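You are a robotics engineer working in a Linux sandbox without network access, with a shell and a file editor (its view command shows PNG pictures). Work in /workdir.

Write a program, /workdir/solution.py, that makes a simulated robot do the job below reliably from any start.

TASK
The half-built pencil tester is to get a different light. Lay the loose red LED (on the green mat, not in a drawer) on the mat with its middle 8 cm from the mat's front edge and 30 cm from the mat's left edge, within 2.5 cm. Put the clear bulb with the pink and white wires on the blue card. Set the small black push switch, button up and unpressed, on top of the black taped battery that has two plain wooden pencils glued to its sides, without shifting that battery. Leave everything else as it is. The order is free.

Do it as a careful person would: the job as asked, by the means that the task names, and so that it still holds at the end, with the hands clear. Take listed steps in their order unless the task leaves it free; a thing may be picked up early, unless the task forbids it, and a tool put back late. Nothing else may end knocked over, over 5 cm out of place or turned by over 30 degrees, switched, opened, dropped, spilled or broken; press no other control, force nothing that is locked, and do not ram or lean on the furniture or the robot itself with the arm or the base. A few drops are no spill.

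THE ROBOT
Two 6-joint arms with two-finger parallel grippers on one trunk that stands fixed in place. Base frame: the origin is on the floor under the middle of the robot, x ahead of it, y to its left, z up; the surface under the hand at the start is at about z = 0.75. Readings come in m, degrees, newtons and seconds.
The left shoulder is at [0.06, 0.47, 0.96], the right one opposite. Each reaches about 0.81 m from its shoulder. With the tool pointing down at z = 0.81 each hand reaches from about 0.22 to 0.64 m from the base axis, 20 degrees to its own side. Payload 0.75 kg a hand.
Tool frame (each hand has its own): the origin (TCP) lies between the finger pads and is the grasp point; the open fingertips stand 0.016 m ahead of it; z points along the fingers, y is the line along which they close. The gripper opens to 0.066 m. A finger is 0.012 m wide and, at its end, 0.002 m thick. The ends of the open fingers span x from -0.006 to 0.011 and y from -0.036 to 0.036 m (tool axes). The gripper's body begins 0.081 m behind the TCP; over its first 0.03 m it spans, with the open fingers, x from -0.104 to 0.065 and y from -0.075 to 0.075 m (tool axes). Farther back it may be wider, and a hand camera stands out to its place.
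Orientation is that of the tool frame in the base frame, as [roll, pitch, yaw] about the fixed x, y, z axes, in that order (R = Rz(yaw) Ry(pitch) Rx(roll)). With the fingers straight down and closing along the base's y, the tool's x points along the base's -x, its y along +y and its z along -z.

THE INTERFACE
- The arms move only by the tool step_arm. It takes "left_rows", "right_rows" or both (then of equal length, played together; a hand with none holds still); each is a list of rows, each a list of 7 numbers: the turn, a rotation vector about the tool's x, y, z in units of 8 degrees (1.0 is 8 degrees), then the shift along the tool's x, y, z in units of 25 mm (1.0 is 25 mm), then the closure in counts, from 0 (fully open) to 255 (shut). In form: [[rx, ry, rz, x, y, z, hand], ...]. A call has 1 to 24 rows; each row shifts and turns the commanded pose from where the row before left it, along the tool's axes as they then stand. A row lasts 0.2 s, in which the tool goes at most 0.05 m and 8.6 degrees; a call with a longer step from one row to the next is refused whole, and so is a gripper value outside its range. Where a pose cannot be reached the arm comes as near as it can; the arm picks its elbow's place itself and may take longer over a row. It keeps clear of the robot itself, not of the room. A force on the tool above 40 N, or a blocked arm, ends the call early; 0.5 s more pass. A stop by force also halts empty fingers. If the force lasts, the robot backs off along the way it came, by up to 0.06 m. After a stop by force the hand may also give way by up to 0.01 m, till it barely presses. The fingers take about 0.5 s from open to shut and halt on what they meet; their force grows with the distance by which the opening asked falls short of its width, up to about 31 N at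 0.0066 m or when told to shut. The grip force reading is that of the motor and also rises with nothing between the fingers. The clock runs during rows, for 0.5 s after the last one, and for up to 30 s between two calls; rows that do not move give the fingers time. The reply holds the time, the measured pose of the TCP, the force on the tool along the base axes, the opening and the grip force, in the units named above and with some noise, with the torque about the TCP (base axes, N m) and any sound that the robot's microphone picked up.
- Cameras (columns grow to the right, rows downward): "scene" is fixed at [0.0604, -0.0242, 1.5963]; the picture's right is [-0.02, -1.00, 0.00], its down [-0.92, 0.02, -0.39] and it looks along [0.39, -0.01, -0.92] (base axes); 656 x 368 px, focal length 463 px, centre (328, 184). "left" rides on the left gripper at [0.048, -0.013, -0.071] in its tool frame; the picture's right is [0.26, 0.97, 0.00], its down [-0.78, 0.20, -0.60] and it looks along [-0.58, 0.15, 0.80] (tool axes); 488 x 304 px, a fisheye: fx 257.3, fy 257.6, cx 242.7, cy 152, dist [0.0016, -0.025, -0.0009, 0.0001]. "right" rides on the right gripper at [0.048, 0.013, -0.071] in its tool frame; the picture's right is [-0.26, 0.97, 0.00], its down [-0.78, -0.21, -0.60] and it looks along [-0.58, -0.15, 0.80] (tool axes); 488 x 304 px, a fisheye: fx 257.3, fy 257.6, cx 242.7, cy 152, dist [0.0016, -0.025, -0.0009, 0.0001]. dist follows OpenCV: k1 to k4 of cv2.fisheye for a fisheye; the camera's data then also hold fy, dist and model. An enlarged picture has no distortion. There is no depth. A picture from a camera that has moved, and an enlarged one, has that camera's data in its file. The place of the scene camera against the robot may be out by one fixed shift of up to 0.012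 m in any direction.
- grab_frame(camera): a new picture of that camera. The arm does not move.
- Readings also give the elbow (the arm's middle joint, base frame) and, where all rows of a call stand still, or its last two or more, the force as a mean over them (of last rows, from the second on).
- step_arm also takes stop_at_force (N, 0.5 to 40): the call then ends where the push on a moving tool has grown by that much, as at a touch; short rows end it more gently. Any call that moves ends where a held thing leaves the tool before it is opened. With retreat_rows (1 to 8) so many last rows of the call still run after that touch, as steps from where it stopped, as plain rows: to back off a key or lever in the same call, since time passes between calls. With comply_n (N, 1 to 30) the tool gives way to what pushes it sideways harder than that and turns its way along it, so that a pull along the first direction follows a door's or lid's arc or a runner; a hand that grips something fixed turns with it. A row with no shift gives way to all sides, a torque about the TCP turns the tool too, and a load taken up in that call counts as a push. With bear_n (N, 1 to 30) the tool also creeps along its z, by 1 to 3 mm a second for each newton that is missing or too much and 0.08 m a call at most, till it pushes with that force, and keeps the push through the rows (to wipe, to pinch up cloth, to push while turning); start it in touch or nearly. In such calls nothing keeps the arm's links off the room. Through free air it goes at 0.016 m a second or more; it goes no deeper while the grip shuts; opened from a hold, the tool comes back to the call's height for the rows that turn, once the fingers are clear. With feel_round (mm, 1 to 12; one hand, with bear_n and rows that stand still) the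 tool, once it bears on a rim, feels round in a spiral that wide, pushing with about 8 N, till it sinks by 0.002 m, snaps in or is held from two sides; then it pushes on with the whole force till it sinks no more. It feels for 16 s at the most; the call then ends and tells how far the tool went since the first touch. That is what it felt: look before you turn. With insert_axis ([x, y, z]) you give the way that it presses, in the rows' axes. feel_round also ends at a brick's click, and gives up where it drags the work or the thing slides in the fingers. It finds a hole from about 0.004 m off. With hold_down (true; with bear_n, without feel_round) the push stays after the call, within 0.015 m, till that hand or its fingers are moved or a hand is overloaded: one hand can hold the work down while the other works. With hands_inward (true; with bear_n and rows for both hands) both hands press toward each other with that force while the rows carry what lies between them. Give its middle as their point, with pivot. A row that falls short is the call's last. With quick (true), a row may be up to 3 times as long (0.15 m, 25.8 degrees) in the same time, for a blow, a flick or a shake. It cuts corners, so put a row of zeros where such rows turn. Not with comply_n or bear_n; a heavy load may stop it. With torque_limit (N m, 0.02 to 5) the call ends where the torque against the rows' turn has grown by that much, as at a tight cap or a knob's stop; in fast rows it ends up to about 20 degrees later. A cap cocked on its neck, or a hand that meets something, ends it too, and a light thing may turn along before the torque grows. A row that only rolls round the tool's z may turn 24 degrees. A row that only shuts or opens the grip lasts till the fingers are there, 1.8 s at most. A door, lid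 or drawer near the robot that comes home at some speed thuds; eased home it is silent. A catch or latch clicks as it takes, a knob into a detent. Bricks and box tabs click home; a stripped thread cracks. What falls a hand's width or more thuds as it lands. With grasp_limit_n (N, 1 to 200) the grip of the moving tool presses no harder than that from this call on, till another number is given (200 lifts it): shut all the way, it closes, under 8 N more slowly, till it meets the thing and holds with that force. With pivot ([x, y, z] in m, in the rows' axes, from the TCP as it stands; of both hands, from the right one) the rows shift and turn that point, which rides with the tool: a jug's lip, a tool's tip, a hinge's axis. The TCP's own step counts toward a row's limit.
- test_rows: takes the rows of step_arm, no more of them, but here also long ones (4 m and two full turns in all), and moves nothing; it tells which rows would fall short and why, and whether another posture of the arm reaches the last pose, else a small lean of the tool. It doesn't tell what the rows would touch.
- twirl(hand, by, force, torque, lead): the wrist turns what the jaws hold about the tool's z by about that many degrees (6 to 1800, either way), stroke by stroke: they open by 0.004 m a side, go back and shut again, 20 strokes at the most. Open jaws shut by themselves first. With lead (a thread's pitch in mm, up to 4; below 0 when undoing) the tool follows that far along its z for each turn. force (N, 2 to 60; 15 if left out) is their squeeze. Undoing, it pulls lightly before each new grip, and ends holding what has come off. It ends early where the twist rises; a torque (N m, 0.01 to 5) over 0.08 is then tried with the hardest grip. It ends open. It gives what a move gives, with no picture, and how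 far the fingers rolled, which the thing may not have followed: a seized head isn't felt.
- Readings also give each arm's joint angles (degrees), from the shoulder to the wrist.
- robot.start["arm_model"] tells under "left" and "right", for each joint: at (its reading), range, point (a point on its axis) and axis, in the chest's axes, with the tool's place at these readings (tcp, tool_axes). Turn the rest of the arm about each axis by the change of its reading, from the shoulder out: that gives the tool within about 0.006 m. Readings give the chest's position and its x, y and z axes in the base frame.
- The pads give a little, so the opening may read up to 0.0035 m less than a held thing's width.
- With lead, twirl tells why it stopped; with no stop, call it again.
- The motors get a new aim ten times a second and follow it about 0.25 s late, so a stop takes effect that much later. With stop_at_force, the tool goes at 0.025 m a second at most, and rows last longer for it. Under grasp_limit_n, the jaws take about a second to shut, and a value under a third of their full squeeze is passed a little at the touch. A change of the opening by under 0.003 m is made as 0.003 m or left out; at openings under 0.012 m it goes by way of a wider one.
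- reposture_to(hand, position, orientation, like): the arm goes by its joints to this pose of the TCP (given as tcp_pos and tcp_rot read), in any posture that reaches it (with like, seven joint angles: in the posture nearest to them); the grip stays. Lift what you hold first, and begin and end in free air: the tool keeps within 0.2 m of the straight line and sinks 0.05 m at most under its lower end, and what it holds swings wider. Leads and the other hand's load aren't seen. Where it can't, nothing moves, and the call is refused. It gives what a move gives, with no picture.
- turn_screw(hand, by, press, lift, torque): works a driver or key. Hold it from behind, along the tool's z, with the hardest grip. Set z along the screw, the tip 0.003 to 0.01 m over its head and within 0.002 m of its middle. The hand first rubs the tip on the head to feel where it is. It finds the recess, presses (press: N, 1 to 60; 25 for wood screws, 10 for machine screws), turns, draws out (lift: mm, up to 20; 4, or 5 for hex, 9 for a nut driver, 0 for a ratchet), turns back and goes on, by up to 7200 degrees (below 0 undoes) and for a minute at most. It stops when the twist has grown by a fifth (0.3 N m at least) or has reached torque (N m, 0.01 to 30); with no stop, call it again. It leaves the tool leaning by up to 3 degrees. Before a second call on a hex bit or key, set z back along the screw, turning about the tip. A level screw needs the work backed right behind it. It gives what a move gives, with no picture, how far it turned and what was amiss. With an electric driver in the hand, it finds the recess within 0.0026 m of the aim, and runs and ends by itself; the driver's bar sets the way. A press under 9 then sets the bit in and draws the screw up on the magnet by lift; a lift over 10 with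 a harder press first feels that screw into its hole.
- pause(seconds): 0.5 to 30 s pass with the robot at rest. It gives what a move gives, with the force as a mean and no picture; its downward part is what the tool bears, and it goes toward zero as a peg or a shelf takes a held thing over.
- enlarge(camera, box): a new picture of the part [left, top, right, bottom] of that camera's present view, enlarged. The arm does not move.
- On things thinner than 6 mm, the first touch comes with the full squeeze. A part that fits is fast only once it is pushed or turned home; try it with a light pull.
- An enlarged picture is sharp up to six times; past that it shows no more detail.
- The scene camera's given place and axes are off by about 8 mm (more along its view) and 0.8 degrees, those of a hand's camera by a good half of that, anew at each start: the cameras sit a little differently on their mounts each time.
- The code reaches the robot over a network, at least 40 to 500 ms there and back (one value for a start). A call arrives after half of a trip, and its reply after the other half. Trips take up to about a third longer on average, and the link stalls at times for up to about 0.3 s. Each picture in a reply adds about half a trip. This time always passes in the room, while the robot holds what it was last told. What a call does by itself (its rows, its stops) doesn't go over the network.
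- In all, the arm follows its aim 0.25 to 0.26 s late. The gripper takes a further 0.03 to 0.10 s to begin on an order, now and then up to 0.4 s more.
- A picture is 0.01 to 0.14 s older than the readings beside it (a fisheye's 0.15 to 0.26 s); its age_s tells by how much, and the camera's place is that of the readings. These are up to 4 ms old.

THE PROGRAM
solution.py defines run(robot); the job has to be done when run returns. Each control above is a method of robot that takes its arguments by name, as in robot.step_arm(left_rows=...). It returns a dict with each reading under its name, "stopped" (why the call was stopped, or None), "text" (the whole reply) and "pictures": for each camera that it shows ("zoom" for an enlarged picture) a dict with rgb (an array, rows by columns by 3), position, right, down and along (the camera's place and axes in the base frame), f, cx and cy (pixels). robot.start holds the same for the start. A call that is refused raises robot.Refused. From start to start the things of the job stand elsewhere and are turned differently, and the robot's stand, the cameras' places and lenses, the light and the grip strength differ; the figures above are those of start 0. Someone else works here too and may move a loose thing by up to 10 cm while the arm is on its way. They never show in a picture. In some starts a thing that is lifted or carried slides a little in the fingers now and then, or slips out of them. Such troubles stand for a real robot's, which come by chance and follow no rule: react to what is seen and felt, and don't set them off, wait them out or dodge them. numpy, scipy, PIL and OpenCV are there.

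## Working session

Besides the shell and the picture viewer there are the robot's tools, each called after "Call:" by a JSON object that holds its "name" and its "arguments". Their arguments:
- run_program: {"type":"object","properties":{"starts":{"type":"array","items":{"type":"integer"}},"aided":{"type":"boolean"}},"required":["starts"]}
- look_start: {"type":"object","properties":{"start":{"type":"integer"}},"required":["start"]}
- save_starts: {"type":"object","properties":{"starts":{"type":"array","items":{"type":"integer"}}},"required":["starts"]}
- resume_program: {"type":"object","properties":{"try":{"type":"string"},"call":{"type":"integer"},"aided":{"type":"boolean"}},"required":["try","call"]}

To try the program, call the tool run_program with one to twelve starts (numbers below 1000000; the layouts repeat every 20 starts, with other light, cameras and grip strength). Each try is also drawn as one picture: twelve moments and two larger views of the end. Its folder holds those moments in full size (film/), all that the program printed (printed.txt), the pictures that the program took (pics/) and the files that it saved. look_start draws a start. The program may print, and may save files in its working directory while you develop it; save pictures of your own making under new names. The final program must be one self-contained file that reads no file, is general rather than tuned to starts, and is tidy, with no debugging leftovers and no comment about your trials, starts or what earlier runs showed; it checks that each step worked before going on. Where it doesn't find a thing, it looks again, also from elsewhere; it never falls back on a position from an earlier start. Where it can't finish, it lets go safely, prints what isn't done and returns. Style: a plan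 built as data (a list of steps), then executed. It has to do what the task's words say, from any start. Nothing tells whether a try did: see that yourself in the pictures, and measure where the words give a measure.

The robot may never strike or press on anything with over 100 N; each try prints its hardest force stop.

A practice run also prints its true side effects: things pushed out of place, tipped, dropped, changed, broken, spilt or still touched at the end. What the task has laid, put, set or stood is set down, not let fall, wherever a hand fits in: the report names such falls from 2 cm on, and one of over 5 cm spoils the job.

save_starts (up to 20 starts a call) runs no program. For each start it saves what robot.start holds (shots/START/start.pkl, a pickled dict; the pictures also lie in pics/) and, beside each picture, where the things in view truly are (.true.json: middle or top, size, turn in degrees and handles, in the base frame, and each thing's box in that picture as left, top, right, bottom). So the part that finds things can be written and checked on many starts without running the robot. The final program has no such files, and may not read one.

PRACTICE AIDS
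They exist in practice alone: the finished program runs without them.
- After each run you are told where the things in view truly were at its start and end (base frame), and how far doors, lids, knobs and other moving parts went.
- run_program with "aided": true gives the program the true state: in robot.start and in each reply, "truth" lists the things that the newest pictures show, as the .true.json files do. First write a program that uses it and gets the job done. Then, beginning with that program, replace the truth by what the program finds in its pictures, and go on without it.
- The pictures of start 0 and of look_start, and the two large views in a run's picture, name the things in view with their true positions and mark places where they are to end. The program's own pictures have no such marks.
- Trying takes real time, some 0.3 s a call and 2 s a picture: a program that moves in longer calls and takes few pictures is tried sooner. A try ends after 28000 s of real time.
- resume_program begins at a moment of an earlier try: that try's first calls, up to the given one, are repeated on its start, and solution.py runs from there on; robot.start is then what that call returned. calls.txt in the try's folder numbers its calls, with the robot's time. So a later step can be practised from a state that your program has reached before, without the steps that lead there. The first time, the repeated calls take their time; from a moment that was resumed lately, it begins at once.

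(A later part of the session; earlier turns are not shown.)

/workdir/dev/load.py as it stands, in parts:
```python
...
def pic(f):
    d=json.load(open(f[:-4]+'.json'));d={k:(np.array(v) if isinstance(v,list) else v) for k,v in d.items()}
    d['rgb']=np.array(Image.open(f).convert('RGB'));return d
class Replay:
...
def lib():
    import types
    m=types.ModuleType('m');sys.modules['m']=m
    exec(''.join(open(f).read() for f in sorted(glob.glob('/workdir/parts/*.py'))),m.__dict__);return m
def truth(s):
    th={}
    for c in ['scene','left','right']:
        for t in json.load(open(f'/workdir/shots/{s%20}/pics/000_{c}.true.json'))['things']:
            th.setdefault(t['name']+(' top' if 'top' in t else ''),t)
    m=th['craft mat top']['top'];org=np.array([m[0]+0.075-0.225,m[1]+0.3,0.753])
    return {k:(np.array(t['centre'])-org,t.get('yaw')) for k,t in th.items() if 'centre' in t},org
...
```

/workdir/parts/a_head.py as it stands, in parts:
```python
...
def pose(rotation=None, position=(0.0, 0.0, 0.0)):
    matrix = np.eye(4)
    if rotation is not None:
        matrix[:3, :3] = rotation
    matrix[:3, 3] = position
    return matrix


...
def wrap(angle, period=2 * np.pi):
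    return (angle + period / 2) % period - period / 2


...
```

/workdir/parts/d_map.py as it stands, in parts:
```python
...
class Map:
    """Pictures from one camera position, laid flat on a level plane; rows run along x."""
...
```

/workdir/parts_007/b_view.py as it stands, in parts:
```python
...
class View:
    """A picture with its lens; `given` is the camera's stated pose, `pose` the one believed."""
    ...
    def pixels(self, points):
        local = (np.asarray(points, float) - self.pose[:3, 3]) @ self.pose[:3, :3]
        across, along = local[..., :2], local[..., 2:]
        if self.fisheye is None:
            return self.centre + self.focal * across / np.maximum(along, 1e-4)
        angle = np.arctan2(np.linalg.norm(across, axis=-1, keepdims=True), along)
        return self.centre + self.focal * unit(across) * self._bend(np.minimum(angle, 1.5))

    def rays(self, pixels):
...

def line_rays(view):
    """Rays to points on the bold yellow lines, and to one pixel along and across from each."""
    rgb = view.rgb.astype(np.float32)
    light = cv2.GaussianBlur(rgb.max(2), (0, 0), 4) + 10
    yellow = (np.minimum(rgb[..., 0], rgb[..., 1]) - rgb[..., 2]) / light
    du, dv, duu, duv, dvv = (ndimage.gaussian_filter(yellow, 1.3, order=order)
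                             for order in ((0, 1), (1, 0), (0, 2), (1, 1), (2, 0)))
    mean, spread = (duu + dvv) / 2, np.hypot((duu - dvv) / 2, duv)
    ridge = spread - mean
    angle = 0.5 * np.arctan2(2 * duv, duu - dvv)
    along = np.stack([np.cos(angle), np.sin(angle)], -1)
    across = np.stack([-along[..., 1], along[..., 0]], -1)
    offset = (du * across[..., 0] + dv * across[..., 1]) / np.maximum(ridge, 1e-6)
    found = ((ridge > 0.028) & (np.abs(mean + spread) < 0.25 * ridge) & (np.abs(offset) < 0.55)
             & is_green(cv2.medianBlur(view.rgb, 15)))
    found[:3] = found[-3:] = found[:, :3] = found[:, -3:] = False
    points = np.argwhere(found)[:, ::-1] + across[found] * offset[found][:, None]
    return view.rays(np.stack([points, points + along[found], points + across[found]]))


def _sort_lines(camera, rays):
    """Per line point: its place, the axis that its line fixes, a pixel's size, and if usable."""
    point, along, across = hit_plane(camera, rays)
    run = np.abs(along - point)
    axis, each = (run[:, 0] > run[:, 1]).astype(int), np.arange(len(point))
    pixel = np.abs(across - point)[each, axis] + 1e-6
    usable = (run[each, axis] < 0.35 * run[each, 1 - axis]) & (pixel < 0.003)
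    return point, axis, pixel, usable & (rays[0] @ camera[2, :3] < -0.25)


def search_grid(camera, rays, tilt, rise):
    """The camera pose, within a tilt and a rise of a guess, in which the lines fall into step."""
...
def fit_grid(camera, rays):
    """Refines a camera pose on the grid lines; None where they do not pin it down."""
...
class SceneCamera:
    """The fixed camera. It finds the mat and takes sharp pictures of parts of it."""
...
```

Call:
{"name": "run_program", "arguments": {"starts": [26,35,43,45,31,32]}}

```text
start 26: the program ran to its end; ended at 15 s after 44 calls; force stops 0; side effects: none; picture: runs/008_start26/film.png
truly, at the start (base frame, m): push switch middle [0.512, -0.127, 0.756], turned 3.0 degrees; taped battery middle [0.477, 0.023, 0.762], turned -81.0 degrees; release card middle [0.37, -0.19, 0.753], turned -90.0 degrees; led middle [0.342, 0.107, 0.756], turned -90.0 degrees; craft mat top [0.424, -0.045, 0.753], turned -90.0 degrees; pencil middle [0.423, -0.29, 0.756], turned -2.0 degrees; pencil middle [0.428, -0.32, 0.756], turned 2.0 degrees; glued pencil middle [0.46, 0.038, 0.762], turned 9.0 degrees; brass wool tin middle [0.47, -0.376, 0.766], turned -90.0 degrees; wire middle [0.469, 0.025, 0.772]; glued pencil middle [0.464, 0.003, 0.762], turned 9.0 degrees; battery clip middle [0.503, 0.027, 0.762], turned -81.0 degrees; wire middle [0.517, 0.109, 0.756]; craft mat middle [0.499, -0.045, 0.751], turned -90.0 degrees; finished pencil tester middle [0.491, 0.331, 0.762], turned -15.0 degrees; soldering iron stand middle [0.465, -0.54, 0.773], turned -90.0 degrees
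truly, at the end (base frame, m): push switch middle [0.512, -0.127, 0.756], turned 3.0 degrees; taped battery middle [0.477, 0.023, 0.762], turned -81.0 degrees; release card middle [0.37, -0.19, 0.753], turned -90.0 degrees; led middle [0.342, 0.107, 0.756], turned -90.0 degrees; craft mat top [0.424, -0.045, 0.753], turned -90.0 degrees; soldering iron middle [0.464, -0.556, 0.784], turned -90.0 degrees; beech block middle [0.453, 0.561, 0.754], turned -103.0 degrees; soldering iron stand middle [0.465, -0.54, 0.773], turned -90.0 degrees; acrylic bar middle [0.487, 0.544, 0.752], turned -88.0 degrees; brass wool tin middle [0.47, -0.376, 0.766], turned -90.0 degrees; pencil middle [0.428, -0.32, 0.756], turned 2.0 degrees; glass test dish middle [0.495, 0.67, 0.765], turned -90.0 degrees; steel bar middle [0.521, 0.568, 0.752], turned -96.0 degrees; pencil middle [0.423, -0.29, 0.756], turned -2.0 degrees; water beaker middle [0.49, 0.775, 0.796], turned -90.0 degrees; finished pencil tester middle [0.491, 0.331, 0.762], turned -15.0 degrees
Cannot begin: the mat's grid cannot be made out.
Not done: put the wired bulb on the blue card.
Not done: lay the red LED on its place on the mat.
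Not done: set the push switch on the battery.

start 35: the program ran to its end; ended at 243 s after 250 calls; force stops 0; side effects: none; picture: runs/008_start35/film.png
truly, at the start (base frame, m): push switch middle [0.461, -0.073, 0.756], turned -156.0 degrees; taped battery middle [0.427, 0.073, 0.762], turned -81.0 degrees; release card middle [0.32, -0.14, 0.753], turned -90.0 degrees; led middle [0.296, 0.118, 0.756], turned -90.0 degrees; craft mat top [0.374, 0.005, 0.753], turned -90.0 degrees; pencil middle [0.373, -0.24, 0.756], turned -2.0 degrees; pencil middle [0.378, -0.27, 0.756], turned 2.0 degrees; brass wool tin middle [0.42, -0.325, 0.766], turned -90.0 degrees; wire middle [0.419, 0.075, 0.772]; glued pencil middle [0.41, 0.087, 0.762], turned 9.0 degrees; wire middle [0.467, 0.159, 0.756]; battery clip middle [0.453, 0.077, 0.762], turned -81.0 degrees; glued pencil middle [0.414, 0.053, 0.762], turned 9.0 degrees; wire middle [0.471, -0.087, 0.755]; wire middle [0.462, -0.072, 0.754]; craft mat middle [0.449, 0.005, 0.751], turned -90.0 degrees
truly, at the end (base frame, m): push switch middle [0.412, -0.103, 0.756], turned -133.0 degrees; taped battery middle [0.428, 0.074, 0.762], turned -81.0 degrees; wired led middle [0.318, -0.123, 0.756], turned 50.0 degrees; release card middle [0.321, -0.141, 0.753], turned -90.0 degrees; led middle [0.308, 0.007, 0.756], turned -90.0 degrees; craft mat top [0.375, 0.006, 0.753], turned -90.0 degrees; soldering iron middle [0.414, -0.507, 0.784], turned -90.0 degrees; soldering iron stand middle [0.415, -0.49, 0.773], turned -90.0 degrees; steel bar middle [0.471, 0.618, 0.752], turned -96.0 degrees; finished pencil tester middle [0.441, 0.381, 0.762], turned -15.0 degrees; brass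 wool tin middle [0.42, -0.325, 0.766], turned -90.0 degrees; pencil middle [0.379, -0.269, 0.756], turned 2.0 degrees; pencil middle [0.374, -0.239, 0.756], turned -2.0 degrees; electric pencil sharpener middle [0.595, 0.5, 0.798], turned -90.0 degrees; shavings drawer middle [0.58, 0.5, 0.764], slid to -0.0 (shut 0.0, open 0.048); solder reel middle [0.571, -0.609, 0.762], turned -70.0 degrees
truly, parts that move: tester button slides from 0 (shut) to 2 (open) mm: -0 at the start, -0 to -0 on the way, -0 at the end; push switch button slides from 0 (shut) to 2 (open) mm: -0 at the start, -0 to -0 on the way, -0 at the end; shavings drawer slides from 0 (shut) to 48 (open) mm: -0 at the start, -0 to -0 on the way, -0 at the end
Trying to set the push switch on the battery: the push switch is no longer where it was.
Trying to set the push switch on the battery: the push switch is no longer where it was.
Trying to set the push switch on the battery: the push switch is no longer where it was.
Trying to set the push switch on the battery: the push switch is no longer where it was.
Trying to set the push switch on the battery: the push switch is no longer where it was.
Not done: set the push switch on the battery.

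start 43: the program ran to its end; ended at 229 s after 201 calls; force stops 0; side effects: none; picture: runs/008_start43/film.png
truly, at the start (base frame, m): push switch middle [0.534, -0.058, 0.756], turned -109.0 degrees; taped battery middle [0.477, 0.073, 0.762], turned -81.0 degrees; release card middle [0.37, -0.14, 0.753], turned -90.0 degrees; led middle [0.404, 0.222, 0.756], turned -90.0 degrees; craft mat top [0.424, 0.005, 0.753], turned -90.0 degrees; pencil middle [0.423, -0.24, 0.756], turned -2.0 degrees; pencil middle [0.428, -0.27, 0.756], turned 2.0 degrees; wire middle [0.469, 0.075, 0.772]; glued pencil middle [0.46, 0.087, 0.762], turned 9.0 degrees; glued pencil middle [0.464, 0.053, 0.762], turned 9.0 degrees; brass wool tin middle [0.47, -0.326, 0.766], turned -90.0 degrees; battery clip middle [0.503, 0.077, 0.762], turned -81.0 degrees; wire middle [0.517, 0.159, 0.756]; craft mat middle [0.499, 0.005, 0.751], turned -90.0 degrees; finished pencil tester middle [0.491, 0.381, 0.762], turned -15.0 degrees; soldering iron stand middle [0.465, -0.49, 0.773], turned -90.0 degrees
truly, at the end (base frame, m): push switch middle [0.535, -0.058, 0.756], turned -109.0 degrees; taped battery middle [0.478, 0.072, 0.762], turned -81.0 degrees; release card middle [0.371, -0.14, 0.753], turned -90.0 degrees; led middle [0.354, 0.004, 0.756], turned -89.0 degrees; craft mat top [0.425, 0.005, 0.753], turned -90.0 degrees; soldering iron middle [0.464, -0.507, 0.784], turned -90.0 degrees; beech block middle [0.453, 0.611, 0.754], turned -103.0 degrees; soldering iron stand middle [0.465, -0.49, 0.773], turned -90.0 degrees; acrylic bar middle [0.487, 0.594, 0.752], turned -88.0 degrees; glass test dish middle [0.495, 0.72, 0.765],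 turned -90.0 degrees; brass wool tin middle [0.47, -0.326, 0.766], turned -90.0 degrees; finished pencil tester middle [0.491, 0.381, 0.762], turned -15.0 degrees; pencil middle [0.428, -0.27, 0.756], turned 2.0 degrees; pencil middle [0.423, -0.24, 0.756], turned -2.0 degrees; water beaker middle [0.49, 0.825, 0.796], turned -90.0 degrees; shavings drawer middle [0.63, 0.5, 0.764], slid to -0.0 (shut 0.0, open 0.048)
truly, parts that move: shavings drawer slides from 0 (shut) to 48 (open) mm: -0 at the start, -0 to -0 on the way, -0 at the end; push switch button slides from 0 (shut) to 2 (open) mm: -0 at the start, -0 to -0 on the way, -0 at the end
Trying to set the push switch on the battery: the push switch is no longer where it was.
Trying to set the push switch on the battery: the push switch is no longer where it was.
Trying to set the push switch on the battery: the push switch is no longer where it was.
Trying to set the push switch on the battery: the push switch is no longer where it was.
Trying to set the push switch on the battery: the push switch is no longer where it was.
Not done: set the push switch on the battery.

start 45: the program ran to its end; ended at 235 s after 210 calls; force stops 0; side effects: none; picture: runs/008_start45/film.png
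truly, at the start (base frame, m): push switch middle [0.51, 0.031, 0.756], turned 64.0 degrees; taped battery middle [0.477, 0.173, 0.762], turned -81.0 degrees; release card middle [0.37, -0.04, 0.753], turned -90.0 degrees; led middle [0.41, 0.36, 0.756], turned -90.0 degrees; craft mat top [0.424, 0.105, 0.753], turned -90.0 degrees; pencil middle [0.423, -0.14, 0.756], turned -2.0 degrees; pencil middle [0.428, -0.17, 0.756], turned 2.0 degrees; glued pencil middle [0.46, 0.187, 0.762], turned 9.0 degrees; wire middle [0.469, 0.175, 0.772]; brass wool tin middle [0.47, -0.226, 0.766], turned -90.0 degrees; glued pencil middle [0.464, 0.153, 0.762], turned 9.0 degrees; wire middle [0.517, 0.259, 0.756]; craft mat middle [0.499, 0.105, 0.751], turned -90.0 degrees; finished pencil tester middle [0.491, 0.481, 0.762], turned -15.0 degrees; battery meter middle [0.62, 0.485, 0.762], turned -98.0 degrees; soldering iron stand middle [0.465, -0.39, 0.773], turned -90.0 degrees
truly, at the end (base frame, m): push switch middle [0.515, 0.028, 0.756], turned 63.0 degrees; taped battery middle [0.483, 0.17, 0.762], turned -82.0 degrees; wired led middle [0.37, -0.027, 0.756], turned 49.0 degrees; release card middle [0.374, -0.041, 0.753], turned -91.0 degrees; led middle [0.359, 0.104, 0.756], turned -90.0 degrees; craft mat top [0.43, 0.103, 0.753], turned -91.0 degrees; soldering iron middle [0.464, -0.407, 0.784], turned -90.0 degrees; finished pencil tester middle [0.491, 0.481, 0.762], turned -15.0 degrees; soldering iron stand middle [0.465, -0.39, 0.773], turned -90.0 degrees; beech block middle [0.453, 0.711, 0.754], turned -103.0 degrees; acrylic bar middle [0.487, 0.694, 0.752], turned -88.0 degrees; steel bar middle [0.521, 0.718, 0.752], turned -96.0 degrees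; copper strip middle [0.555, 0.7, 0.751], turned -81.0 degrees; glass test dish middle [0.495, 0.82, 0.765], turned -90.0 degrees; brass wool tin middle [0.47, -0.228, 0.766], turned -91.0 degrees; solder reel middle [0.621, -0.509, 0.762], turned -70.0 degrees
truly, parts that move: tester button slides from 0 (shut) to 2 (open) mm: -0 at the start, -0 to -0 on the way, -0 at the end; push switch button slides from 0 (shut) to 2 (open) mm: -0 at the start, -0 to -0 on the way, -0 at the end; shavings drawer slides from 0 (shut) to 48 (open) mm: -0 at the start, -0 to -0 on the way, -0 at the end
Trying to set the push switch on the battery: the push switch is no longer where it was.
Trying to set the push switch on the battery: the push switch is no longer where it was.
Trying to set the push switch on the battery: the push switch is no longer where it was.
Trying to set the push switch on the battery: the push switch is no longer where it was.
Trying to set the push switch on the battery: the push switch is no longer where it was.
Not done: set the push switch on the battery.

start 31: the program ran to its end; ended at 240 s after 269 calls; force stops 0; side effects: none; picture: runs/008_start31/film.png
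truly, at the start (base frame, m): push switch middle [0.458, -0.03, 0.756], turned 101.0 degrees; taped battery middle [0.427, 0.123, 0.762], turned -81.0 degrees; release card middle [0.32, -0.09, 0.753], turned -90.0 degrees; led middle [0.358, 0.208, 0.756], turned -90.0 degrees; craft mat top [0.374, 0.055, 0.753], turned -90.0 degrees; pencil middle [0.373, -0.19, 0.756], turned -2.0 degrees; pencil middle [0.378, -0.22, 0.756], turned 2.0 degrees; wire middle [0.419, 0.125, 0.772]; glued pencil middle [0.41, 0.137, 0.762], turned 9.0 degrees; wire middle [0.467, 0.209, 0.756]; battery clip middle [0.453, 0.127, 0.762], turned -81.0 degrees; glued pencil middle [0.414, 0.103, 0.762], turned 9.0 degrees; brass wool tin middle [0.42, -0.276, 0.766], turned -90.0 degrees; finished pencil tester middle [0.441, 0.431, 0.762], turned -15.0 degrees; craft mat middle [0.449, 0.055, 0.751], turned -90.0 degrees; battery meter middle [0.57, 0.435, 0.762], turned -98.0 degrees
truly, at the end (base frame, m): push switch middle [0.459, -0.031, 0.756], turned 100.0 degrees; taped battery middle [0.428, 0.122, 0.762], turned -81.0 degrees; release card middle [0.321, -0.09, 0.753], turned -90.0 degrees; led middle [0.304, 0.056, 0.756], turned -90.0 degrees; craft mat top [0.374, 0.054, 0.753], turned -90.0 degrees; soldering iron middle [0.414, -0.457, 0.784], turned -90.0 degrees; soldering iron stand middle [0.415, -0.44, 0.773], turned -90.0 degrees; beech block middle [0.403, 0.661, 0.754], turned -103.0 degrees; acrylic bar middle [0.437, 0.644, 0.752], turned -88.0 degrees; finished pencil tester middle [0.441, 0.431, 0.762], turned -15.0 degrees; steel bar middle [0.471, 0.668, 0.752], turned -96.0 degrees; copper strip middle [0.505, 0.65, 0.751], turned -81.0 degrees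; glass test dish middle [0.445, 0.77, 0.765], turned -90.0 degrees; brass wool tin middle [0.42, -0.276, 0.766], turned -90.0 degrees; electric pencil sharpener middle [0.595, 0.55, 0.798], turned -90.0 degrees; shavings drawer middle [0.58, 0.55, 0.764], slid to -0.0 (shut 0.0, open 0.048)
truly, parts that move: shavings drawer slides from 0 (shut) to 48 (open) mm: -0 at the start, -0 to -0 on the way, -0 at the end; tester button slides from 0 (shut) to 2 (open) mm: -0 at the start, -0 to -0 on the way, -0 at the end; push switch button slides from 0 (shut) to 2 (open) mm: -0 at the start, -0 to -0 on the way, -0 at the end
Trying to set the push switch on the battery: the push switch is no longer where it was.
Trying to set the push switch on the battery: the push switch is no longer where it was.
Trying to set the push switch on the battery: the push switch is no longer where it was.
Trying to set the push switch on the battery: the push switch is no longer where it was.
Trying to set the push switch on the battery: the push switch is no longer where it was.
Not done: set the push switch on the battery.

start 32: the program ran to its end; ended at 173 s after 225 calls; force stops 0; side effects: none; picture: runs/008_start32/film.png
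truly, at the start (base frame, m): push switch middle [0.484, 0.042, 0.756], turned -109.0 degrees; taped battery middle [0.427, 0.173, 0.762], turned -81.0 degrees; release card middle [0.32, -0.04, 0.753], turned -90.0 degrees; led middle [0.316, 0.282, 0.756], turned -90.0 degrees; craft mat top [0.374, 0.105, 0.753], turned -90.0 degrees; pencil middle [0.373, -0.14, 0.756], turned -2.0 degrees; pencil middle [0.378, -0.17, 0.756], turned 2.0 degrees; wire middle [0.467, 0.259, 0.756]; push switch button middle [0.484, 0.042, 0.762], slid to -0.0 (shut 0.0, open 0.002); brass wool tin middle [0.42, -0.226, 0.766], turned -90.0 degrees; finished pencil tester middle [0.441, 0.481, 0.762], turned -15.0 degrees; wire middle [0.419, 0.175, 0.772]; glued pencil middle [0.41, 0.187, 0.762], turned 9.0 degrees; battery clip middle [0.453, 0.177, 0.762], turned -81.0 degrees; craft mat middle [0.449, 0.105, 0.751], turned -90.0 degrees; glued pencil middle [0.414, 0.153, 0.762], turned 9.0 degrees
truly, at the end (base frame, m): push switch middle [0.484, 0.042, 0.756], turned -109.0 degrees; taped battery middle [0.427, 0.173, 0.762], turned -81.0 degrees; release card middle [0.32, -0.04, 0.753], turned -90.0 degrees; craft mat top [0.374, 0.105, 0.753], turned -90.0 degrees; soldering iron middle [0.414, -0.407, 0.784], turned -90.0 degrees; finished pencil tester middle [0.441, 0.481, 0.762], turned -15.0 degrees; soldering iron stand middle [0.415, -0.39, 0.773], turned -90.0 degrees; solder reel middle [0.571, -0.509, 0.762], turned -70.0 degrees; electric pencil sharpener middle [0.595, 0.6, 0.798], turned -90.0 degrees; pliers middle [0.407, -0.801, 0.758], turned -90.0 degrees; battery meter middle [0.57, 0.485, 0.762], turned -98.0 degrees; soldering iron cord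 middle [0.574, -0.619, 0.76]; brass wool tin middle [0.42, -0.226, 0.766], turned -90.0 degrees; glue gun cord middle [0.6, -0.495, 0.757]; wire middle [0.467, 0.258, 0.756]; pencil middle [0.378, -0.17, 0.756], turned 2.0 degrees
truly, parts that move: push switch button slides from 0 (shut) to 2 (open) mm: -0 at the start, -0 to -0 on the way, -0 at the end; shavings drawer slides from 0 (shut) to 48 (open) mm: -0 at the start, -0 to -0 on the way, -0 at the end
Trying to set the push switch on the battery: the push switch is no longer where it was.
Trying to set the push switch on the battery: the push switch is no longer where it was.
Trying to set the push switch on the battery: the push switch is no longer where it was.
Trying to set the push switch on the battery: the push switch is no longer where it was.
Trying to set the push switch on the battery: the push switch is no longer where it was.
Not done: set the push switch on the battery.
```

```bash
cd /workdir; cut -c1-130 runs/008_start45/log.txt | head -120
```

```text
open 0.044 -> 0.0439
mount [ 47.1 -16.  -91.8]
  look [-5.1  8.   0.8] [0.3 0.9 1.2]
open 0.044 -> 0.0439
mount [ 47.3  10.5 -90.2]
  look [-7.3  5.8  5.4] [ 2.9  2.9 -3. ]
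survey 0
  find wired bulb [ 251.5 -168.9    0. ] 109 sc 0.70 1
  find blue card [  96.4 -444.8    0. ] 90 sc 0.94 1
  find red LED [136.4 -58.    0. ] -90 sc 0.74 1
  find battery [ 202.8 -232.     0. ] 9 sc 0.92 1
  find push switch [ 169.1 -232.1   18. ] 141 sc 0.38 1
PLAN wired bulb left lean -8 skew 0 open 16 spot [24.   0.   0.8] -40 blue card
open 0.0162 -> 0.016
44s move l 1 to [ 251.6 -169.3   36.7] 109 miss [-0.1  0.4  0.1] 0.2deg op 16.0
  look [-1.6  0.9 -0.3] [0.2 0.4 0.1]
  track 0 wired bulb [ 251.3 -168.9    0. ] 110 sc 0.77 d [-0.2  0.   0. ] 0
46s move l 1 to [ 251.4 -169.3   22.7] 110 miss [-0.5 -0.1 -0.5] 0.2deg op 16.0
  track 1 wired bulb [ 251.3 -168.7    0. ] 110 sc 0.76 d [0.  0.2 0. ] 0
48s move l 1 to [ 251.4 -169.1   10.7] 110 miss [-0.9 -0.  -0.2] 0.2deg op 16.0
  track 2 wired bulb [ 251.1 -168.7    0. ] 110 sc 0.75 d [-0.2  0.   0. ] 0
51s move l 1 to [ 251.2 -169.1   -0.3] 110 miss [-0.7  0.1  1.9] 0.1deg op 16.2
53s move l 1 to [ 251.2 -169.1   -1.2] 110 miss [ 2.5 -0.6  3.2] 0.5deg op 16.2
55s move l 1 to [ 253.5 -169.8   12. ] 110 miss [ 0.1  0.3 -0.4] 0.5deg op 16.0
56s move l 1 to [ 249.6 -168.7   -2.1] 110 miss [ 2.1 -0.1  4. ] 0.5deg op 16.4
58s move l 1 to [ 249.6 -168.7   -3. ] 110 miss [1.9 0.3 5. ] 0.5deg op 16.4
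60s move l 1 to [ 249.6 -168.7   -3.3] 110 miss [ 3.4 -0.   5.5] 0.7deg op 16.6
LAND [1.6 0.3 1.4]
open 0 -> 0.0045
64s move l 1 to [ 252.7 -171.1   14.1] 110 miss [ 0.2 -0.2 -1. ] 0.2deg op 4.5
  look [-1.6  0.3 -0.3] [0.1 0.  0.2]
69s move l 11 to [ 231.7 -246.7   32.1] 95 miss [ 0.6 -0.   0.8] 0.3deg op 4.5
73s move l 11 to [ 196.5 -320.1   22.1] 79 miss [0.3 0.1 0.6] 0.4deg op 4.5
76s move l 10 to [ 150.1 -375.5   17.1] 64 miss [0.3 0.4 0.2] 0.3deg op 4.5
80s move l 10 to [  94.7 -422.9   17.1] 50 miss [ 0.8 -0.6 -0.1] 0.7deg op 4.5
  track 3 blue card [  96.  -445.6    0. ] 90 sc 0.91 d [-0.5 -0.7  0. ] 0
82s move l 1 to [  94.7 -422.9   10.9] 50 miss [ 0.7 -0.8  1.5] 0.5deg op 4.5
84s move l 1 to [  94.7 -422.9    1.9] 50 miss [ 0.4 -0.6  1.2] 0.3deg op 4.5
LAND [ 0.5 -0.2  0.5]
open 0.014199999999999999 -> 0.0146
88s move l 1 to [  95.5 -423.2   32.8] 50 miss [ 1.7 -0.2  0.5] 0.7deg op 14.6
  track 4 wired bulb [  95.5 -424.5    0.8] 50 sc 0.73 d [-1.  -3.7  0. ] -0
survey 1
  find wired bulb [  97.  -424.9    0. ] 48 sc 0.75 1
  find blue card [  97.6 -444.8    0. ] 90 sc 0.93 1
  find red LED [138.3 -58.    0. ] -91 sc 0.72 1
  find battery [ 204.4 -232.3    0. ] 9 sc 0.93 1
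  find push switch [ 170.8 -232.3   18. ] 141 sc 0.38 1
PLAN red LED left lean 0 skew 0 open 16 spot [  80.  -313.7    0. ] -90 None
open 0.0162 -> 0.0146
  look [-3.2 -3.9  2.5] [-1.5  0.5  0.2]
108s move l 1 to [138.3 -57.8  36. ] 89 miss [-2.5 -0.2 -1.1] 0.1deg op 14.6
  track 5 red LED [136.2 -58.4   0. ] -90 sc 0.82 d [-2.1 -0.4  0. ] 1
110s move l 1 to [136.2 -58.2  22. ] 90 miss [-0.9 -0.3 -0.8] 0.4deg op 14.6
  track 6 red LED [136.2 -58.4   0. ] -90 sc 0.81 d [0. 0. 0.] 0
112s move l 1 to [136.2 -58.2  10. ] 90 miss [-0.3 -0.6  0.8] 0.3deg op 14.6
  track 7 red LED [136.2 -58.8   0. ] -90 sc 0.80 d [ 0.  -0.4  0. ] 0
115s move l 1 to [136.2 -58.6  -1. ] 90 miss [-0.8  0.8  2.1] 0.2deg op 15.5
117s move l 1 to [136.2 -58.6  -1.9] 90 miss [-0.5  0.7  3.2] 0.2deg op 15.8
118s move l 1 to [136.2 -58.6  -2.8] 90 miss [0.3 0.7 3.9] 0.1deg op 16.0
120s move l 1 to [136.2 -58.6  -3.7] 90 miss [-0.1  0.7  5. ] 0.2deg op 16.2
122s move l 1 to [136.2 -58.6  -4. ] 90 miss [-0.2  0.5  5.2] 0.2deg op 16.2
LAND [-0.4  0.8  1.3]
open 0 -> 0.0043
126s move l 1 to [136.9 -58.8  13.4] 90 miss [ 1.1 -0.5  0.3] 0.4deg op 4.3
  look [-5.9  0.8 -0.7] [0.1 0.1 0.5]
130s move l 10 to [  96.6 -139.1   16.4] 90 miss [-0.5  0.2 -0.3] 0.4deg op 4.3
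  look [ 1.9  1.2 -0.1] [ 0.3 -0.2  0. ]
134s move l 9 to [  77.3 -223.9   16.4] 90 miss [-0.1  0.4  0.6] 0.5deg op 4.3
  look [ 2.2  0.9 -0.6] [ 0.3 -0.3  0. ]
137s move l 9 to [  80.  -313.8   16.4] 90 miss [-1.1  0.6 -1.1] 0.1deg op 4.1
  look [ 2.   0.4 -0.6] [ 0.2 -0.1 -0. ]
139s move l 1 to [  80.  -313.8    9.4] 90 miss [-0.1  0.1 -0.3] 0.1deg op 4.1
141s move l 1 to [  80.  -313.8    0.4] 90 miss [-0.6  0.8  0.6] 0.5deg op 4.3
LAND [-0.5  0.6 -0.1]
open 0.014199999999999999 -> 0.0146
144s move l 1 to [  81.1 -314.5   31.4] 90 miss [ 0.7 -0.8  0.3] 0.1deg op 14.4
  track 8 red LED [  79.8 -313.9    0. ] -89 sc 0.81 d [-0.2 -0.2  0. ] 1
survey 2
  find wired bulb [  98.9 -425.4    0. ] 48 sc 0.75 1
  find blue card [ 100.5 -446.     0. ] 89 sc 0.92 1
  find red LED [  85.9 -314.7    0. ] -90 sc 0.79 1
  find battery [ 209.1 -234.3    0. ] 8 sc 0.93 1
  find push switch [ 175.6 -234.    18. ] 140 sc 0.38 1
PLAN push switch left lean 0 skew 0 open 24 spot [ 8.  -3.5 18. ] -170 battery
open 0.0235 -> 0.0234
  look [-2.7 -1.2  0.9] [-0.9  0.1  0. ]
163s move l 1 to [ 175.4 -233.9   55.3] 140 miss [-0.5  0.9 -0.7] 0.3deg op 23.4
  track 9 push switch [ 182.3 -237.3   18. ] 65 sc 0.38 d [ 6.8 -3.2  0. ] -75
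!! advance Trouble('the push switch is no longer where it was')
survey 3
  find wired bulb [  98.7 -425.7    0. ] 48 sc 0.75 1
  find blue card [ 100.5 -446.     0. ] 89 sc 0.92 1
  find red LED [  86.  -314.7    0. ] -89 sc 0.79 1
  find battery [ 209.1 -234.3    0. ] 8 sc 0.93 1
  find push switch [ 175.6 -234.    18. ] 140 sc 0.38 1
PLAN push switch left lean 0 skew 0 open 24 spot [ 8.  -3.5 18. ] -170 battery
open 0.0235 -> 0.0234
179s move l 1 to [ 175.4 -233.9   55.3] 140 miss [ 0.4  0.7 -0.2] 0.5deg op 23.4
  track 10 push switch [ 179.6 -243.9   18. ] -150 sc 0.37 d [ 4.1 -9.8  0. ] 70
!! advance Trouble('the push switch is no longer where it was')
survey 4
  find wired bulb [  98.9 -425.4    0. ] 48 sc 0.75 1
  find blue card [ 100.5 -446.     0. ] 89 sc 0.92 1
  find red LED [  85.9 -314.7    0. ] -90 sc 0.79 1
  find battery [ 209.1 -234.3    0. ] 8 sc 0.93 1
  find push switch [ 175.6 -234.    18. ] 140 sc 0.38 1
PLAN push switch left lean 0 skew 0 open 24 spot [ 8.  -3.5 18. ] -170 battery
open 0.0235 -> 0.0234
195s move l 1 to [ 175.4 -233.9   55.3] 140 miss [0.  0.5 0.3] 0.2deg op 23.4
  track 11 push switch [ 144.6 -240.8   18. ] 105 sc 0.38 d [-31.   -6.8   0. ] -35
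!! advance Trouble('the push switch is no longer where it was')
survey 5
  find wired bulb [  98.9 -425.4    0. ] 48 sc 0.75 1
  find blue card [ 100.5 -446.     0. ] 89 sc 0.92 1
  find red LED [  85.9 -314.7    0. ] -90 sc 0.79 1
  find battery [ 209.1 -234.3    0. ] 8 sc 0.93 1
  find push switch [ 175.6 -234.    18. ] 140 sc 0.38 1
PLAN push switch left lean 0 skew 0 open 24 spot [ 8.  -3.5 18. ] -170 battery
open 0.0235 -> 0.0234
```

View /workdir/runs/008_start45/tracks.jpg

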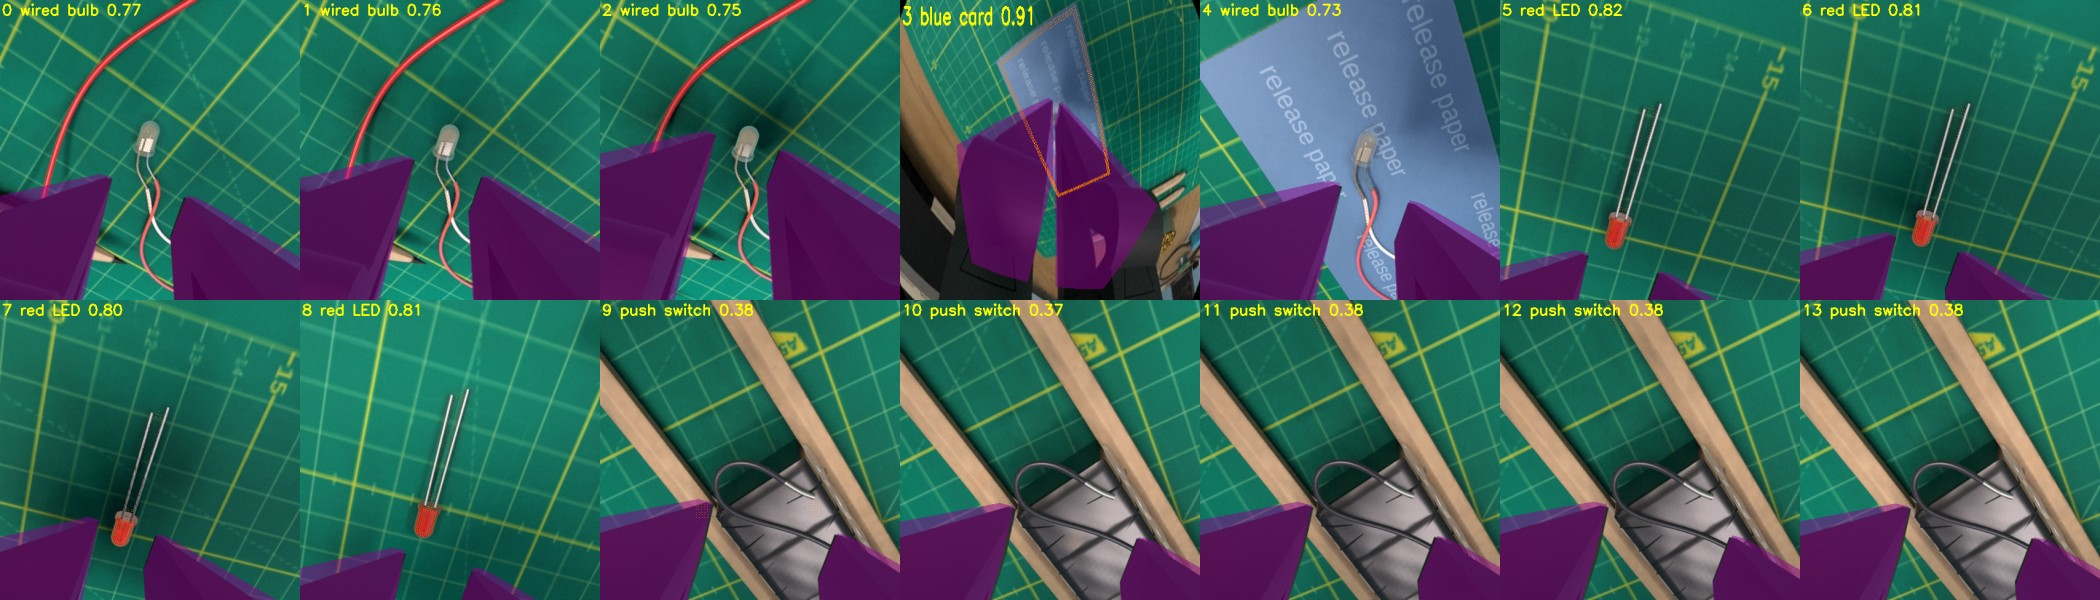

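```bash
cd /workdir; cat > dev/t13.py <<'E'
import sys;sys.path.insert(0,'dev')
from load import *;import cv2
L=lib();np.set_printoptions(precision=3,suppress=True)
_fg=L.fit_grid
def fg(cam,rays):
    r=_fg(cam,rays)
    c=cam if r is None else r
    point,axis,pixel,usable=L._sort_lines(c,rays);miss=L.wrap((point[:,:2]-L.GRID_ORIGIN)[np.arange(len(axis)),axis],0.05)/pixel
    print('fit',r is not None,rays.shape[1],[(int((usable&(axis==k)).sum()),round(float((np.abs(miss[usable&(axis==k)])<1).mean()),2)) for k in(0,1)],cam[:3,3],c[:3,3]);return r
L.fit_grid=fg
for run in sys.argv[1:]:
    try: L.SceneCamera(Replay(run))
    except L.Trouble as e: print(run,e)
E
python3 dev/t13.py runs/008_* runs/007*; python3 - <<'E'
import sys;sys.path.insert(0,'dev')
from load import *;import cv2
L=lib()
f=sorted(glob.glob('runs/008_start26/pics/0*_zoom.png'))
ims=[]
for g in f[2:4]:
    v=L.View(pic(g));r=L.line_rays(v);v.pose=np.eye(4);p=v.pixels(r[0]);im=v.rgb.copy();ims.append(v.rgb)
    for x,y in p.round().astype(int): im[y,x]=(255,0,0)
    ims.append(im)
Image.fromarray(np.vstack([np.hstack(ims[:2]),np.hstack(ims[2:])])).save('v/a.png')
E
```

```text
fit False 52551 [(31964, 0.03), (18725, 0.2)] [-0.047 -0.448  0.842] [-0.047 -0.448  0.842]
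runs/008_start26 the mat's grid cannot be made out
fit True 35086 [(21535, 0.47), (12220, 0.8)] [ 0.045 -0.359  0.87 ] [ 0.072 -0.391  0.866]
fit True 25708 [(14432, 0.62), (10223, 0.84)] [ 0.354 -0.093  0.837] [ 0.368 -0.121  0.837]
fit True 29645 [(16441, 0.64), (11920, 0.85)] [-0.024 -0.264  0.842] [ 0.01  -0.292  0.849]
fit True 37848 [(22116, 0.5), (14022, 0.76)] [ 0.085 -0.252  0.887] [ 0.118 -0.232  0.886]
fit True 19337 [(11004, 0.67), (7616, 0.88)] [-0.202 -0.45   1.225] [-0.156 -0.494  1.227]
fit True 36604 [(20931, 0.53), (13756, 0.8)] [ 0.379 -0.298  0.846] [ 0.39  -0.323  0.843]
fit True 28945 [(16705, 0.56), (10973, 0.74)] [-0.173 -0.254  0.828] [-0.153 -0.252  0.836]
fit True 35098 [(20822, 0.5), (12913, 0.75)] [-0.041 -0.444  0.842] [-0.019 -0.462  0.842]
fit True 37001 [(22751, 0.51), (12825, 0.84)] [ 0.237 -0.122  0.841] [ 0.254 -0.136  0.84 ]
fit True 26503 [(15334, 0.57), (9993, 0.84)] [ 0.249 -0.158  0.891] [ 0.264 -0.185  0.891]
fit True 30472 [(18597, 0.49), (10829, 0.78)] [-0.016 -0.382  0.898] [ 0.017 -0.405  0.896]
```

View /workdir/v/a.png

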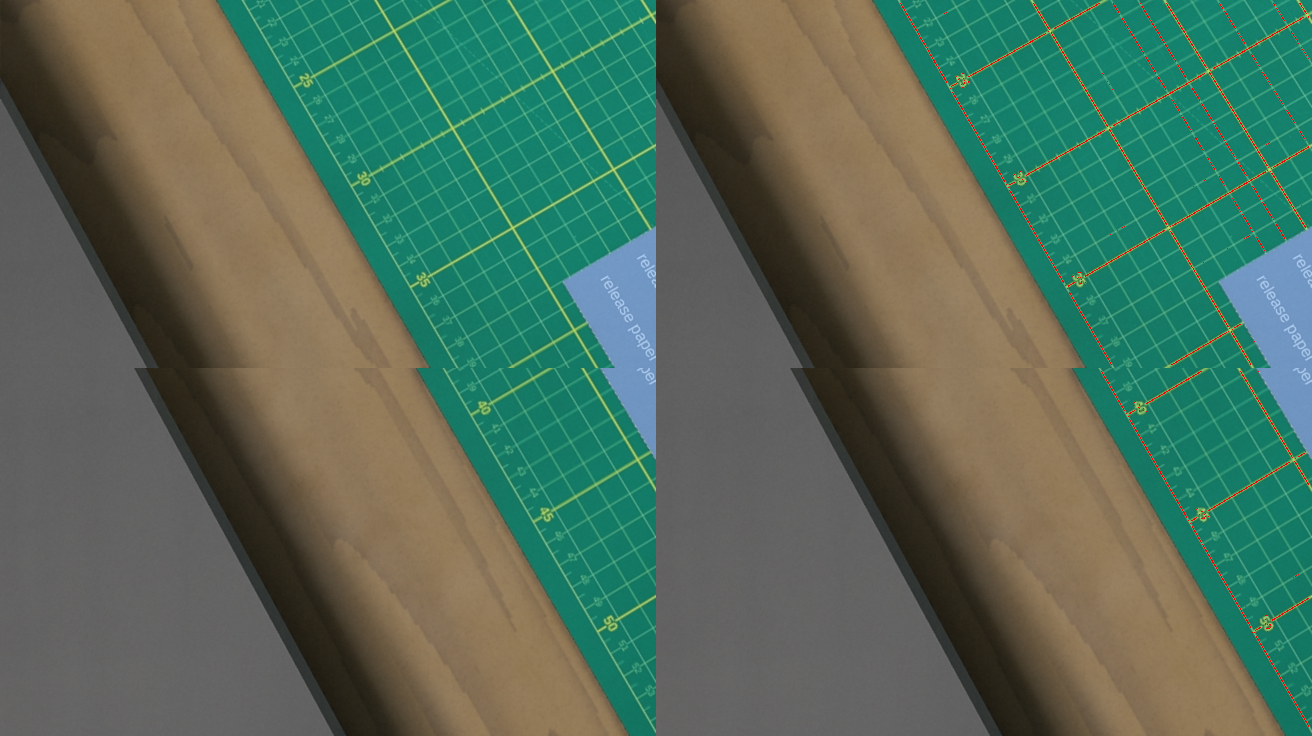

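```bash
cd /workdir; cat > dev/t14.py <<'E'
import sys,pickle;sys.path.insert(0,'dev')
from load import *;import cv2
L=lib();np.set_printoptions(precision=2,suppress=True)
def views(run,key='first'):
    R=pickle.load(open(run+'/recs.pkl','rb'));out=[]
    for d in (R['first'][0] if key=='first' else R['last']):
        v=L.View.__new__(L.View);v.__dict__=d;v.clear=np.full(v.rgb.shape[:2],255,np.uint8);out.append(v)
    return out
if __name__=='__main__':
  for run in sys.argv[1:]:
    try: V=views(run)
    except Exception as e: continue
    m=L.Map(V,(0.02,-0.36),(0.08,-0.05),0.0002);rgb=m.rgb.astype(float);x=m.points[:,0,0];y=m.points[0,:,1]
    def prof(ax):
        c=(x-0.01) if ax==0 else (y+0.01);p=np.median(rgb,1-ax)
        b=np.abs(L.wrap(c,0.05))<0.0012;t=(np.abs(L.wrap(c,0.01))<0.0012)&~b;bg=p[np.abs(L.wrap(c,0.01))>0.003].mean(0)
        return bg,p[b].mean(0)-bg,p[t].mean(0)-bg
    bg,b0,t0=prof(0);_,b1,t1=prof(1)
    print(run[-7:],bg.round(),b0.round(1),t0.round(1),b1.round(1),t1.round(1),round(t0[0]/t0[2],2),round(t1[0]/t1[2],2))
E
python3 dev/t14.py runs/008_* runs/007*
```

```text
start31 [ 20. 119.  98.] [62.6 28.4 -4. ] [14.2 10.5  5.9] [57.3 27.6 -4.1] [12.5 10.   5.6] 2.41 2.24
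start32 [ 29. 136. 115.] [49.3 25.8 -8.1] [11.2 10.   6. ] [49.1 26.4 -7.5] [10.4  9.5  5.7] 1.87 1.83
start35 [ 17. 114.  94.] [47.3 24.7 -6.5] [11.3  9.2  4.9] [45.7 24.7 -5.7] [10.2  8.9  4.8] 2.28 2.15
start43 [ 24. 128. 107.] [61.1 28.2 -5.7] [14.3 10.4  6. ] [57.  27.6 -5.4] [12.4  9.9  5.8] 2.37 2.12
start45 [ 21. 132. 108.] [70.2 32.1 -0.3] [17.  11.3  7.3] [65.1 30.8 -0.8] [15.2 10.9  6.9] 2.33 2.21
start20 [ 32. 141. 116.] [64.4 30.2 -5.9] [14.2 11.1  6.3] [59.1 29.4 -6.2] [12.4 10.6  6.1] 2.25 2.03
start21 [ 15. 114.  96.] [62.7 28.1 -3.2] [15.  10.2  5.9] [55.8 26.5 -4.1] [12.8  9.7  5.7] 2.56 2.26
start22 [ 21. 136. 114.] [63.2 29.3 -6.8] [15.2 11.   6.2] [60.4 29.2 -5.7] [14.  10.8  6.2] 2.45 2.24
start23 [ 26. 131. 109.] [62.9 30.6 -4.4] [13.7 11.2  6.4] [57.4 29.2 -4.7] [12.2 10.6  6. ] 2.15 2.01
start25 [ 27. 129. 107.] [68.7 31.5 -1.3] [15.  11.2  6.9] [61.6 29.6 -2.3] [12.7 10.4  6.4] 2.18 1.99
start27 [ 18. 114.  93.] [59.8 27.4 -3. ] [13.8  9.8  5.8] [55.4 26.3 -3. ] [12.5  9.5  5.7] 2.37 2.2
```

```bash
cd /workdir; cat > dev/t15.py <<'E'
import sys;sys.path.insert(0,'dev')
from load import *;import cv2,inspect
L=lib();np.set_printoptions(precision=2,suppress=True,linewidth=200)
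src=open('parts/b_view.py').read();i=src.index('def line_rays');j=src.index('def _sort_lines');src=src[i:j]
def variant(k,th):
    g=dict(L.__dict__);exec(src.replace('- rgb[..., 2]) / light',f'- {k}*rgb[..., 2]) / light').replace('ridge > 0.028',f'ridge > {th}'),g);return g['line_rays']
VAR=[variant(1,0.028),variant(1,0.04),variant(1.7,0.028),variant(1.7,0.04)]
def share(c,rays):
    point,axis,pixel,usable=L._sort_lines(c,rays);miss=L.wrap((point[:,:2]-L.GRID_ORIGIN)[np.arange(len(axis)),axis],0.05)/pixel
    s=[(np.abs(miss[usable&(axis==k)])<1).sum()/max(40,(usable&(axis==k)).sum()) for k in(0,1)];return min(s),int((usable&(np.abs(miss)<1)).sum())
rng=np.random.default_rng(0)
for run in sys.argv[1:]:
    s=int(run.split('start')[1]);T,org=truth(s);out=run[-7:]+' scene '
    for lr in VAR:
        L.line_rays=lr
        try:
            c=L.SceneCamera(Replay(run));rays=np.concatenate([lr(t) for t in c.first_tiles],1);out+='%.2f/%d '%share(c.whole.pose,rays)
        except L.Trouble: out+='FAIL '
    fs=[f for f in glob.glob(run+'/pics/*t.png') if '000_' not in f];R=[]
    for f in rng.permutation(fs)[:10]:
        v=L.View(pic(f));g=L.pose(position=-org)@v.given;r=VAR[0](v);c=L.fit_grid(L.search_grid(g,r,np.radians(9),0.02),r)
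        if c is None: out+='!';continue
        row=[]
        for lr in VAR:
            r=lr(v);c2=L.fit_grid(c,r);row.append((*share(c,r),np.linalg.norm((c2-c)[:3,3])*1000 if c2 is not None else 99))
        R.append(row)
    if R:
        R=np.array(R);out+=' hand '+' '.join('%.2f/%d/%.1f'%(R[:,k,0].min(),R[:,k,1].min(),R[:,k,2].max()) for k in range(4))
    print(out,flush=True)
E
time python3 dev/t15.py runs/008_* runs/007_start2[0127]
```

```text
start26 scene FAIL 0.82/26946 0.82/25359 0.91/24699 
start31 scene 0.47/20018 0.87/20004 0.83/18881 0.92/17959  hand 0.71/1157/0.0 0.84/1052/0.1 0.70/943/0.2 0.70/881/0.6
start32 scene 0.62/17602 0.88/17406 0.81/16793 0.89/16610  hand 0.78/1046/0.0 0.86/1032/0.2 0.64/1007/0.2 0.67/998/0.6
start35 scene 0.64/20594 0.86/20583 0.84/19868 0.92/18672  hand 0.84/1420/0.0 0.87/1317/0.1 0.76/1239/0.2 0.70/918/0.4
start43 scene 0.50/21648 0.80/21629 0.82/20813 0.91/19891  hand 0.85/1247/0.0 0.87/1141/0.1 0.67/1114/0.2 0.66/1008/0.5
start45 scene 0.67/14083 0.87/14063 0.88/12996 0.93/12822  hand 0.80/1261/0.0 0.86/1117/0.1 0.72/1058/0.1 0.64/1001/0.4
start20 scene 0.53/22128 0.87/21949 0.87/21119 0.90/20173  hand 0.64/1217/0.0 0.81/1172/0.2 0.66/1146/0.1 0.66/923/0.3
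start21 scene 0.56/17487 0.87/17469 0.86/16304 0.94/15601  hand 0.80/1536/0.0 0.86/1430/0.2 0.68/1404/0.2 0.69/999/0.6
start22 scene 0.50/20102 0.85/20089 0.83/19200 0.92/18564  hand 0.75/1294/0.0 0.90/1139/0.1 0.71/1112/0.1 0.78/980/0.3
start27 scene 0.49/17680 0.88/17669 0.87/16625 0.93/16129  hand 0.81/1362/0.0 0.85/1174/0.2 0.72/1234/0.2 0.66/1116/0.5
real	1m59.080s
user	1m56.322s
sys	0m1.895s
```

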